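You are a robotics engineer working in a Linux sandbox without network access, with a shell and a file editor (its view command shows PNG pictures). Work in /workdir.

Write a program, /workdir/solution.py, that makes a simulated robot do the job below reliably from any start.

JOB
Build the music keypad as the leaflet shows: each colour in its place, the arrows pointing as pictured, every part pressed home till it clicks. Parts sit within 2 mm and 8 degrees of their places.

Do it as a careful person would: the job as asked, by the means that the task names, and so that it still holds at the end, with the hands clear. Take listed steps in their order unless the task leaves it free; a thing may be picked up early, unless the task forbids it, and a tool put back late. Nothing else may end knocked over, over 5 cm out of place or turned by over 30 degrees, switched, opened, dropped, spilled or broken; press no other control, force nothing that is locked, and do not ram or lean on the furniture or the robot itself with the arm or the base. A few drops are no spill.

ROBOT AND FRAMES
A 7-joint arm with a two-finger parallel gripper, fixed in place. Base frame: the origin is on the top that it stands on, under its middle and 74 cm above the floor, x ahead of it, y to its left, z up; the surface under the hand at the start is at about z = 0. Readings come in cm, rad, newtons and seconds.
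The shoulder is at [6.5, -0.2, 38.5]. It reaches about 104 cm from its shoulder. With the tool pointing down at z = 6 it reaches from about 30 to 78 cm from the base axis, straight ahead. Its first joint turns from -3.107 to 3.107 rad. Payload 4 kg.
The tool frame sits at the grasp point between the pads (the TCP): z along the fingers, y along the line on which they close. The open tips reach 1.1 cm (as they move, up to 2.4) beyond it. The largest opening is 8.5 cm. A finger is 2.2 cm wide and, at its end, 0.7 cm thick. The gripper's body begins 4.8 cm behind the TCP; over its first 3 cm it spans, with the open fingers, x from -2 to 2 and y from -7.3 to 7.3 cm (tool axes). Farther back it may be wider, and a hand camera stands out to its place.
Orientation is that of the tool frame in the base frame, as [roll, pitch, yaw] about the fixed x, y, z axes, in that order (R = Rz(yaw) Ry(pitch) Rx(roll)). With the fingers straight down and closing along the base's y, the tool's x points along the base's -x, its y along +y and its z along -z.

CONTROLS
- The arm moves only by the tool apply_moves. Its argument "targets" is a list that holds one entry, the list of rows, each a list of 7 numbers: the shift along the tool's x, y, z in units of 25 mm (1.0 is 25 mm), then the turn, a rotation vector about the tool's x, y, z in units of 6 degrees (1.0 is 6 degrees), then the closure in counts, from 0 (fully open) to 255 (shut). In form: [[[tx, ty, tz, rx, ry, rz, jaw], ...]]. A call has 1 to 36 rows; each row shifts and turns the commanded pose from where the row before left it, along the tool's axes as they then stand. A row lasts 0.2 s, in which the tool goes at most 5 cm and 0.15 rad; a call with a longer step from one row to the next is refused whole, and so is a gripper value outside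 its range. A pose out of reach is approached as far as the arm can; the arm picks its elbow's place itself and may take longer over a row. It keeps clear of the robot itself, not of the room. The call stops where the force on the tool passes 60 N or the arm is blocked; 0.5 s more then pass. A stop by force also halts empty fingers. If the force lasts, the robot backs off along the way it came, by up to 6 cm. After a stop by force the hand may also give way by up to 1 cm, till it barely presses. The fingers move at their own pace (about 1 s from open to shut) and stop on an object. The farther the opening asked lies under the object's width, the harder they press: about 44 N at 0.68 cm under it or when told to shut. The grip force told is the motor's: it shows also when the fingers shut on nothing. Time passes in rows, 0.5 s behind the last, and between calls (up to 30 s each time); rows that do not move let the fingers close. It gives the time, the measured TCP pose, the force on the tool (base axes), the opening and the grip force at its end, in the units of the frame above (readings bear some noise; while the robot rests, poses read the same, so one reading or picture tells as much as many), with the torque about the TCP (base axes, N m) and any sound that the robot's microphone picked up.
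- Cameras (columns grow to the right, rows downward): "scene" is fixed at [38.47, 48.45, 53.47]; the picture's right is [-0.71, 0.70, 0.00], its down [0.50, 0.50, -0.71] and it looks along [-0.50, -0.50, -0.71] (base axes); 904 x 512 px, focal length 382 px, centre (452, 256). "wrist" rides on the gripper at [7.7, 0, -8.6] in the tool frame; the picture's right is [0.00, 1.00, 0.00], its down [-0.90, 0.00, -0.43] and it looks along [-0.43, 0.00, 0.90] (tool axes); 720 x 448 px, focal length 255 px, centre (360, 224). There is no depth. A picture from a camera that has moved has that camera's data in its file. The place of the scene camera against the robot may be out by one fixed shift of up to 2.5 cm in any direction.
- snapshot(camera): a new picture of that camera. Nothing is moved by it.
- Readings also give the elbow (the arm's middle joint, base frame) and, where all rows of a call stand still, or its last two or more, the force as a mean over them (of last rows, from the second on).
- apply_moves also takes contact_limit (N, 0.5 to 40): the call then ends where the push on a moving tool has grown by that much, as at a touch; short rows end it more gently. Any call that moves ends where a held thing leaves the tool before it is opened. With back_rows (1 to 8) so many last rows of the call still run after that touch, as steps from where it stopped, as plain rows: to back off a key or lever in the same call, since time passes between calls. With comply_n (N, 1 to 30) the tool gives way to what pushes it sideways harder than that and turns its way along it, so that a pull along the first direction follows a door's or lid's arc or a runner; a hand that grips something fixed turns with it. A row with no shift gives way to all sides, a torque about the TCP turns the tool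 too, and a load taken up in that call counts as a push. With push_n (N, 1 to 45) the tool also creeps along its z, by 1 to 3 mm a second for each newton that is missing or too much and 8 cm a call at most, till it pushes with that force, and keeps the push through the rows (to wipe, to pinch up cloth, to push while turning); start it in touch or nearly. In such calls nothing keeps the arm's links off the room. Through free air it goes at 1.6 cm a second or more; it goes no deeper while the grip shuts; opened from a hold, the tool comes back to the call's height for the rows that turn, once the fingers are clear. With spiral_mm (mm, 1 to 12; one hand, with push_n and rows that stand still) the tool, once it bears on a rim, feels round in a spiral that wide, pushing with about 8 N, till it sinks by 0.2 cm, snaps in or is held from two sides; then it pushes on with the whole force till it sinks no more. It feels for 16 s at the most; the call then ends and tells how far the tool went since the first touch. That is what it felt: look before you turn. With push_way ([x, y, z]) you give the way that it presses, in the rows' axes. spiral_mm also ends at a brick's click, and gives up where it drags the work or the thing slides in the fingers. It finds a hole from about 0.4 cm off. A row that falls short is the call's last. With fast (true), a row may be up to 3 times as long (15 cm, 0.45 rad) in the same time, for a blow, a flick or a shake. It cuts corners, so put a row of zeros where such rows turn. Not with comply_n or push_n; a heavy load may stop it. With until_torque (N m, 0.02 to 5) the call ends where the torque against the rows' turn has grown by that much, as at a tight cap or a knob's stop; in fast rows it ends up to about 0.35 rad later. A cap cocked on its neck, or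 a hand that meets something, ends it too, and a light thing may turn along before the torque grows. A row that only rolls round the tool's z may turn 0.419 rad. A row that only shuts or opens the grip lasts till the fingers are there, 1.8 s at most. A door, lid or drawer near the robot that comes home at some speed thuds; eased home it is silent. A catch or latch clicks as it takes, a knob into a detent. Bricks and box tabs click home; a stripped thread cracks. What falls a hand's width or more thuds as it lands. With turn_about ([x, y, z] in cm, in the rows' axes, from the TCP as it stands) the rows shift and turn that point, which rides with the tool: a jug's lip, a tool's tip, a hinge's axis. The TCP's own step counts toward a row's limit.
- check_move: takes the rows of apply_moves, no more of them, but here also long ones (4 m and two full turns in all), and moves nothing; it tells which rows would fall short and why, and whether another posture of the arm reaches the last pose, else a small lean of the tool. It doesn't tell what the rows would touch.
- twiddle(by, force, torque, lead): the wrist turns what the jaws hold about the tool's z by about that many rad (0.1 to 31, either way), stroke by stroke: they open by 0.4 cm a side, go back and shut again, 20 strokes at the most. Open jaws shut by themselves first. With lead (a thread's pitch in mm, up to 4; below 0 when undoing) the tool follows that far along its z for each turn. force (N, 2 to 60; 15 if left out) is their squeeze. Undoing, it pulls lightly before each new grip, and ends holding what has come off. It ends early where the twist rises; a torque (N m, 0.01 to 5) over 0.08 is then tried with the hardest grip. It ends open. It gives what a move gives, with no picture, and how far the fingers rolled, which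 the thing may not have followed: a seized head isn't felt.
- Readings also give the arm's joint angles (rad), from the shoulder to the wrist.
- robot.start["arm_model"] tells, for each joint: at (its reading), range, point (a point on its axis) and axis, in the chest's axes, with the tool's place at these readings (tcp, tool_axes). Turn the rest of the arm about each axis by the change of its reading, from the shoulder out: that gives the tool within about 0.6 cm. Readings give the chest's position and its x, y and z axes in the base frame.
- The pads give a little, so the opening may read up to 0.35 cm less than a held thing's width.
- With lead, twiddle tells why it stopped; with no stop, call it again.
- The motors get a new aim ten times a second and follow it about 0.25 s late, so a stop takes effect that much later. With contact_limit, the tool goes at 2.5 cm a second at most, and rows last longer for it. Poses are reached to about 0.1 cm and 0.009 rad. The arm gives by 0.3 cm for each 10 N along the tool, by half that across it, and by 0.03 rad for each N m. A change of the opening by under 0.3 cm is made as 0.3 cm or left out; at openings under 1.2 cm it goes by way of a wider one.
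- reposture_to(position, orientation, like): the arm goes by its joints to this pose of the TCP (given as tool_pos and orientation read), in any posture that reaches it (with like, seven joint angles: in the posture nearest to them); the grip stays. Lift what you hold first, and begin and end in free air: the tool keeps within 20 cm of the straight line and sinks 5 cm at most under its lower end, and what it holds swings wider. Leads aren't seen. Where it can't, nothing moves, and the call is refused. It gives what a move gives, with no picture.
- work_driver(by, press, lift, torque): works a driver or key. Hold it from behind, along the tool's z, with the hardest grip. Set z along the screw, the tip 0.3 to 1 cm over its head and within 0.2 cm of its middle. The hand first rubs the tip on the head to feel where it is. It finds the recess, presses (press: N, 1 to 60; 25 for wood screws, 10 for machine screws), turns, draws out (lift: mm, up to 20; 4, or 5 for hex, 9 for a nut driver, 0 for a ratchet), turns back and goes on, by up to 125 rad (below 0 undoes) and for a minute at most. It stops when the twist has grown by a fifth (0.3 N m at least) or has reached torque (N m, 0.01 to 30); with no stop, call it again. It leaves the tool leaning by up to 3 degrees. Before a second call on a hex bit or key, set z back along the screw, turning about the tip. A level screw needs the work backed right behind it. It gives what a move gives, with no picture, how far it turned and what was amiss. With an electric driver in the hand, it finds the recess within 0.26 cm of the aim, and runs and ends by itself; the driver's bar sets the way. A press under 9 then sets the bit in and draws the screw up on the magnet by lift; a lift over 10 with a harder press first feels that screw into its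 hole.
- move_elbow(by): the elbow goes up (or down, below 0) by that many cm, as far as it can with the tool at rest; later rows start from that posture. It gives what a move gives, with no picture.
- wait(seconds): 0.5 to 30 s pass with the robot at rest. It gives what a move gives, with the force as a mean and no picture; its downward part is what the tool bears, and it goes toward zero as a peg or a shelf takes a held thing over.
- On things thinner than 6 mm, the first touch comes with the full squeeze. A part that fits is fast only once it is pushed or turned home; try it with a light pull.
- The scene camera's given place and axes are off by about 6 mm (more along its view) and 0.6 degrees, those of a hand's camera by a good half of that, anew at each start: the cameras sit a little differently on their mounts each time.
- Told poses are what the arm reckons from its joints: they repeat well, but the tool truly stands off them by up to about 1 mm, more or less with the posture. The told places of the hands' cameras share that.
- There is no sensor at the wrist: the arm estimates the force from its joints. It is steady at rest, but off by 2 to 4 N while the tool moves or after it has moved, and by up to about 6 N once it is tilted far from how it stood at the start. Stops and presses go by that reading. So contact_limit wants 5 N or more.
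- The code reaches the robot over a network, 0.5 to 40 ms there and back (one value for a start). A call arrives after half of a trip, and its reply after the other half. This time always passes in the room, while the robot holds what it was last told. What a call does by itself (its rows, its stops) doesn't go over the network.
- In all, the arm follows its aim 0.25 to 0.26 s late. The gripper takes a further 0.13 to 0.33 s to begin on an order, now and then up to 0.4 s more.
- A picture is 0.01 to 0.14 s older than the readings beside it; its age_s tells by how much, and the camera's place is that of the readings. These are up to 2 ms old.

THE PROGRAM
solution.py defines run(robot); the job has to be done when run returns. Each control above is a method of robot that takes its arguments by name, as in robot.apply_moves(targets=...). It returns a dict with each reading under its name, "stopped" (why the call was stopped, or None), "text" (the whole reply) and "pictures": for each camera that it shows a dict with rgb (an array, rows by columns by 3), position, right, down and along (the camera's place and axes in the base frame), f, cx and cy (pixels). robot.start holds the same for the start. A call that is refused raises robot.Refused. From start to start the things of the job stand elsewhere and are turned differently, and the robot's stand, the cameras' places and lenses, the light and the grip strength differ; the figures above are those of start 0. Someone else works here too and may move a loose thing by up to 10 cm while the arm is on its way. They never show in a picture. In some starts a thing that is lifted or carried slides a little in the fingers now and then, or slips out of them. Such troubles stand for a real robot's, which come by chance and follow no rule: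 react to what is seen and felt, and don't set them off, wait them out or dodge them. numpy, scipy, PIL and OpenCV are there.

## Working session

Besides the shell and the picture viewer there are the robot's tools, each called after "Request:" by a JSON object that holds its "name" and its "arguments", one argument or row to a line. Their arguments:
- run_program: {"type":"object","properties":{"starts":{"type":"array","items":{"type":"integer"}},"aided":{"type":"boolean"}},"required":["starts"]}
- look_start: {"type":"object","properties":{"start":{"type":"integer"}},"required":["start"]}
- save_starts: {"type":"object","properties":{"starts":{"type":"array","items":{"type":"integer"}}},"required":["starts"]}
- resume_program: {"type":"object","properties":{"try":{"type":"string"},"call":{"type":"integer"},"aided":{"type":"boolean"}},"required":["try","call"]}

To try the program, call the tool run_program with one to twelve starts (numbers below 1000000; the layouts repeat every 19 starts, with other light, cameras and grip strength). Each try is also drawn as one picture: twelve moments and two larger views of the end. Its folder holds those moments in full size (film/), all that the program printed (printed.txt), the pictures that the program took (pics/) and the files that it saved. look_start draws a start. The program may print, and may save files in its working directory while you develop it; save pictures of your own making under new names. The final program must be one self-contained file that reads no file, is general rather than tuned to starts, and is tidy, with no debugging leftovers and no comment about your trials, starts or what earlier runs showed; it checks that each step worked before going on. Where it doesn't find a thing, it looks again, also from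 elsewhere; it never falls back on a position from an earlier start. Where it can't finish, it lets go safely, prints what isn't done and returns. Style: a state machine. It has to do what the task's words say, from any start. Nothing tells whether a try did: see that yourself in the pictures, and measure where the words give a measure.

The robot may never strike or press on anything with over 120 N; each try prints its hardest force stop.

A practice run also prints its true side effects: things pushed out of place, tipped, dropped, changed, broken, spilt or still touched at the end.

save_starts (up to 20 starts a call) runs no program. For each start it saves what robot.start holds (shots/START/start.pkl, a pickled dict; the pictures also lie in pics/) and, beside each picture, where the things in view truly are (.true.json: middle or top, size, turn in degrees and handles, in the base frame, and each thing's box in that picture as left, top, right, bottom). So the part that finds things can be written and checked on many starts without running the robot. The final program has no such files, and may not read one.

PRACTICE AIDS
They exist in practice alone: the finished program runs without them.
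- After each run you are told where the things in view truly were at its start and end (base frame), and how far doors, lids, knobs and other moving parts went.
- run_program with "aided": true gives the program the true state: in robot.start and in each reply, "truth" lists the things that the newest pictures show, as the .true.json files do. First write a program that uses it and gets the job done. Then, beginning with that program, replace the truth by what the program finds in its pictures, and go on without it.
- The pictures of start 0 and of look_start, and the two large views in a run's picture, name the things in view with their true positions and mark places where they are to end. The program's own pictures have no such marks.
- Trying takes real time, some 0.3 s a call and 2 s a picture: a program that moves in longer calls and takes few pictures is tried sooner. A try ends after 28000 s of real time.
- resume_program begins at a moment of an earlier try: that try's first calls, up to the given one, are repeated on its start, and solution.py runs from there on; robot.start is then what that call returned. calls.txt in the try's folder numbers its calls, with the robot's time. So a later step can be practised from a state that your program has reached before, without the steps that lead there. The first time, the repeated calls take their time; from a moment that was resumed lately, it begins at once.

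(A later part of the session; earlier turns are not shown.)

View /workdir/v/t11.png

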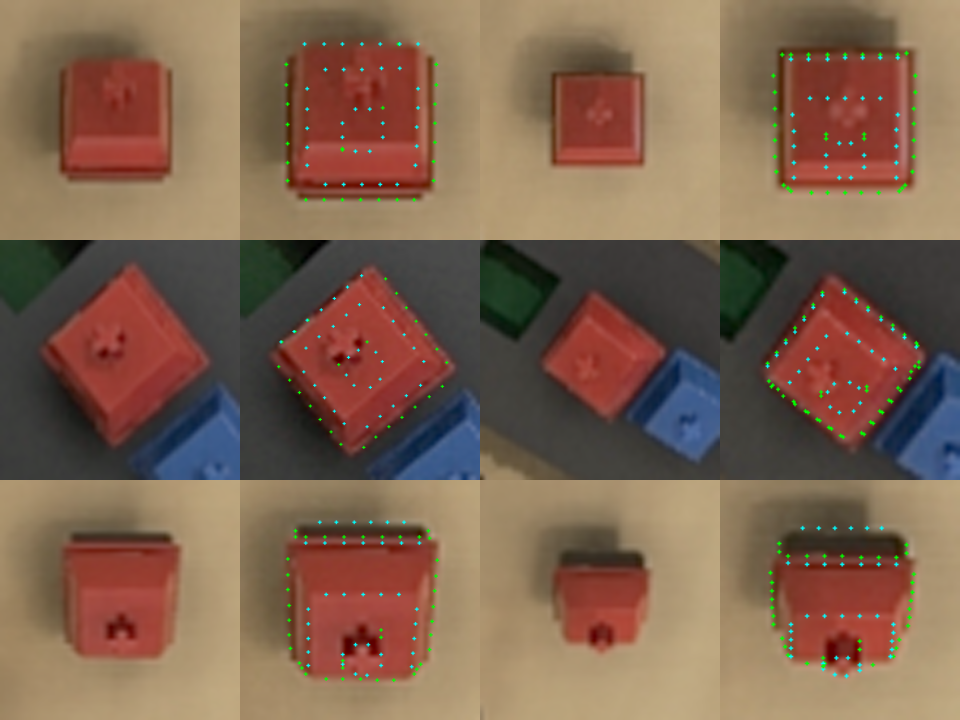

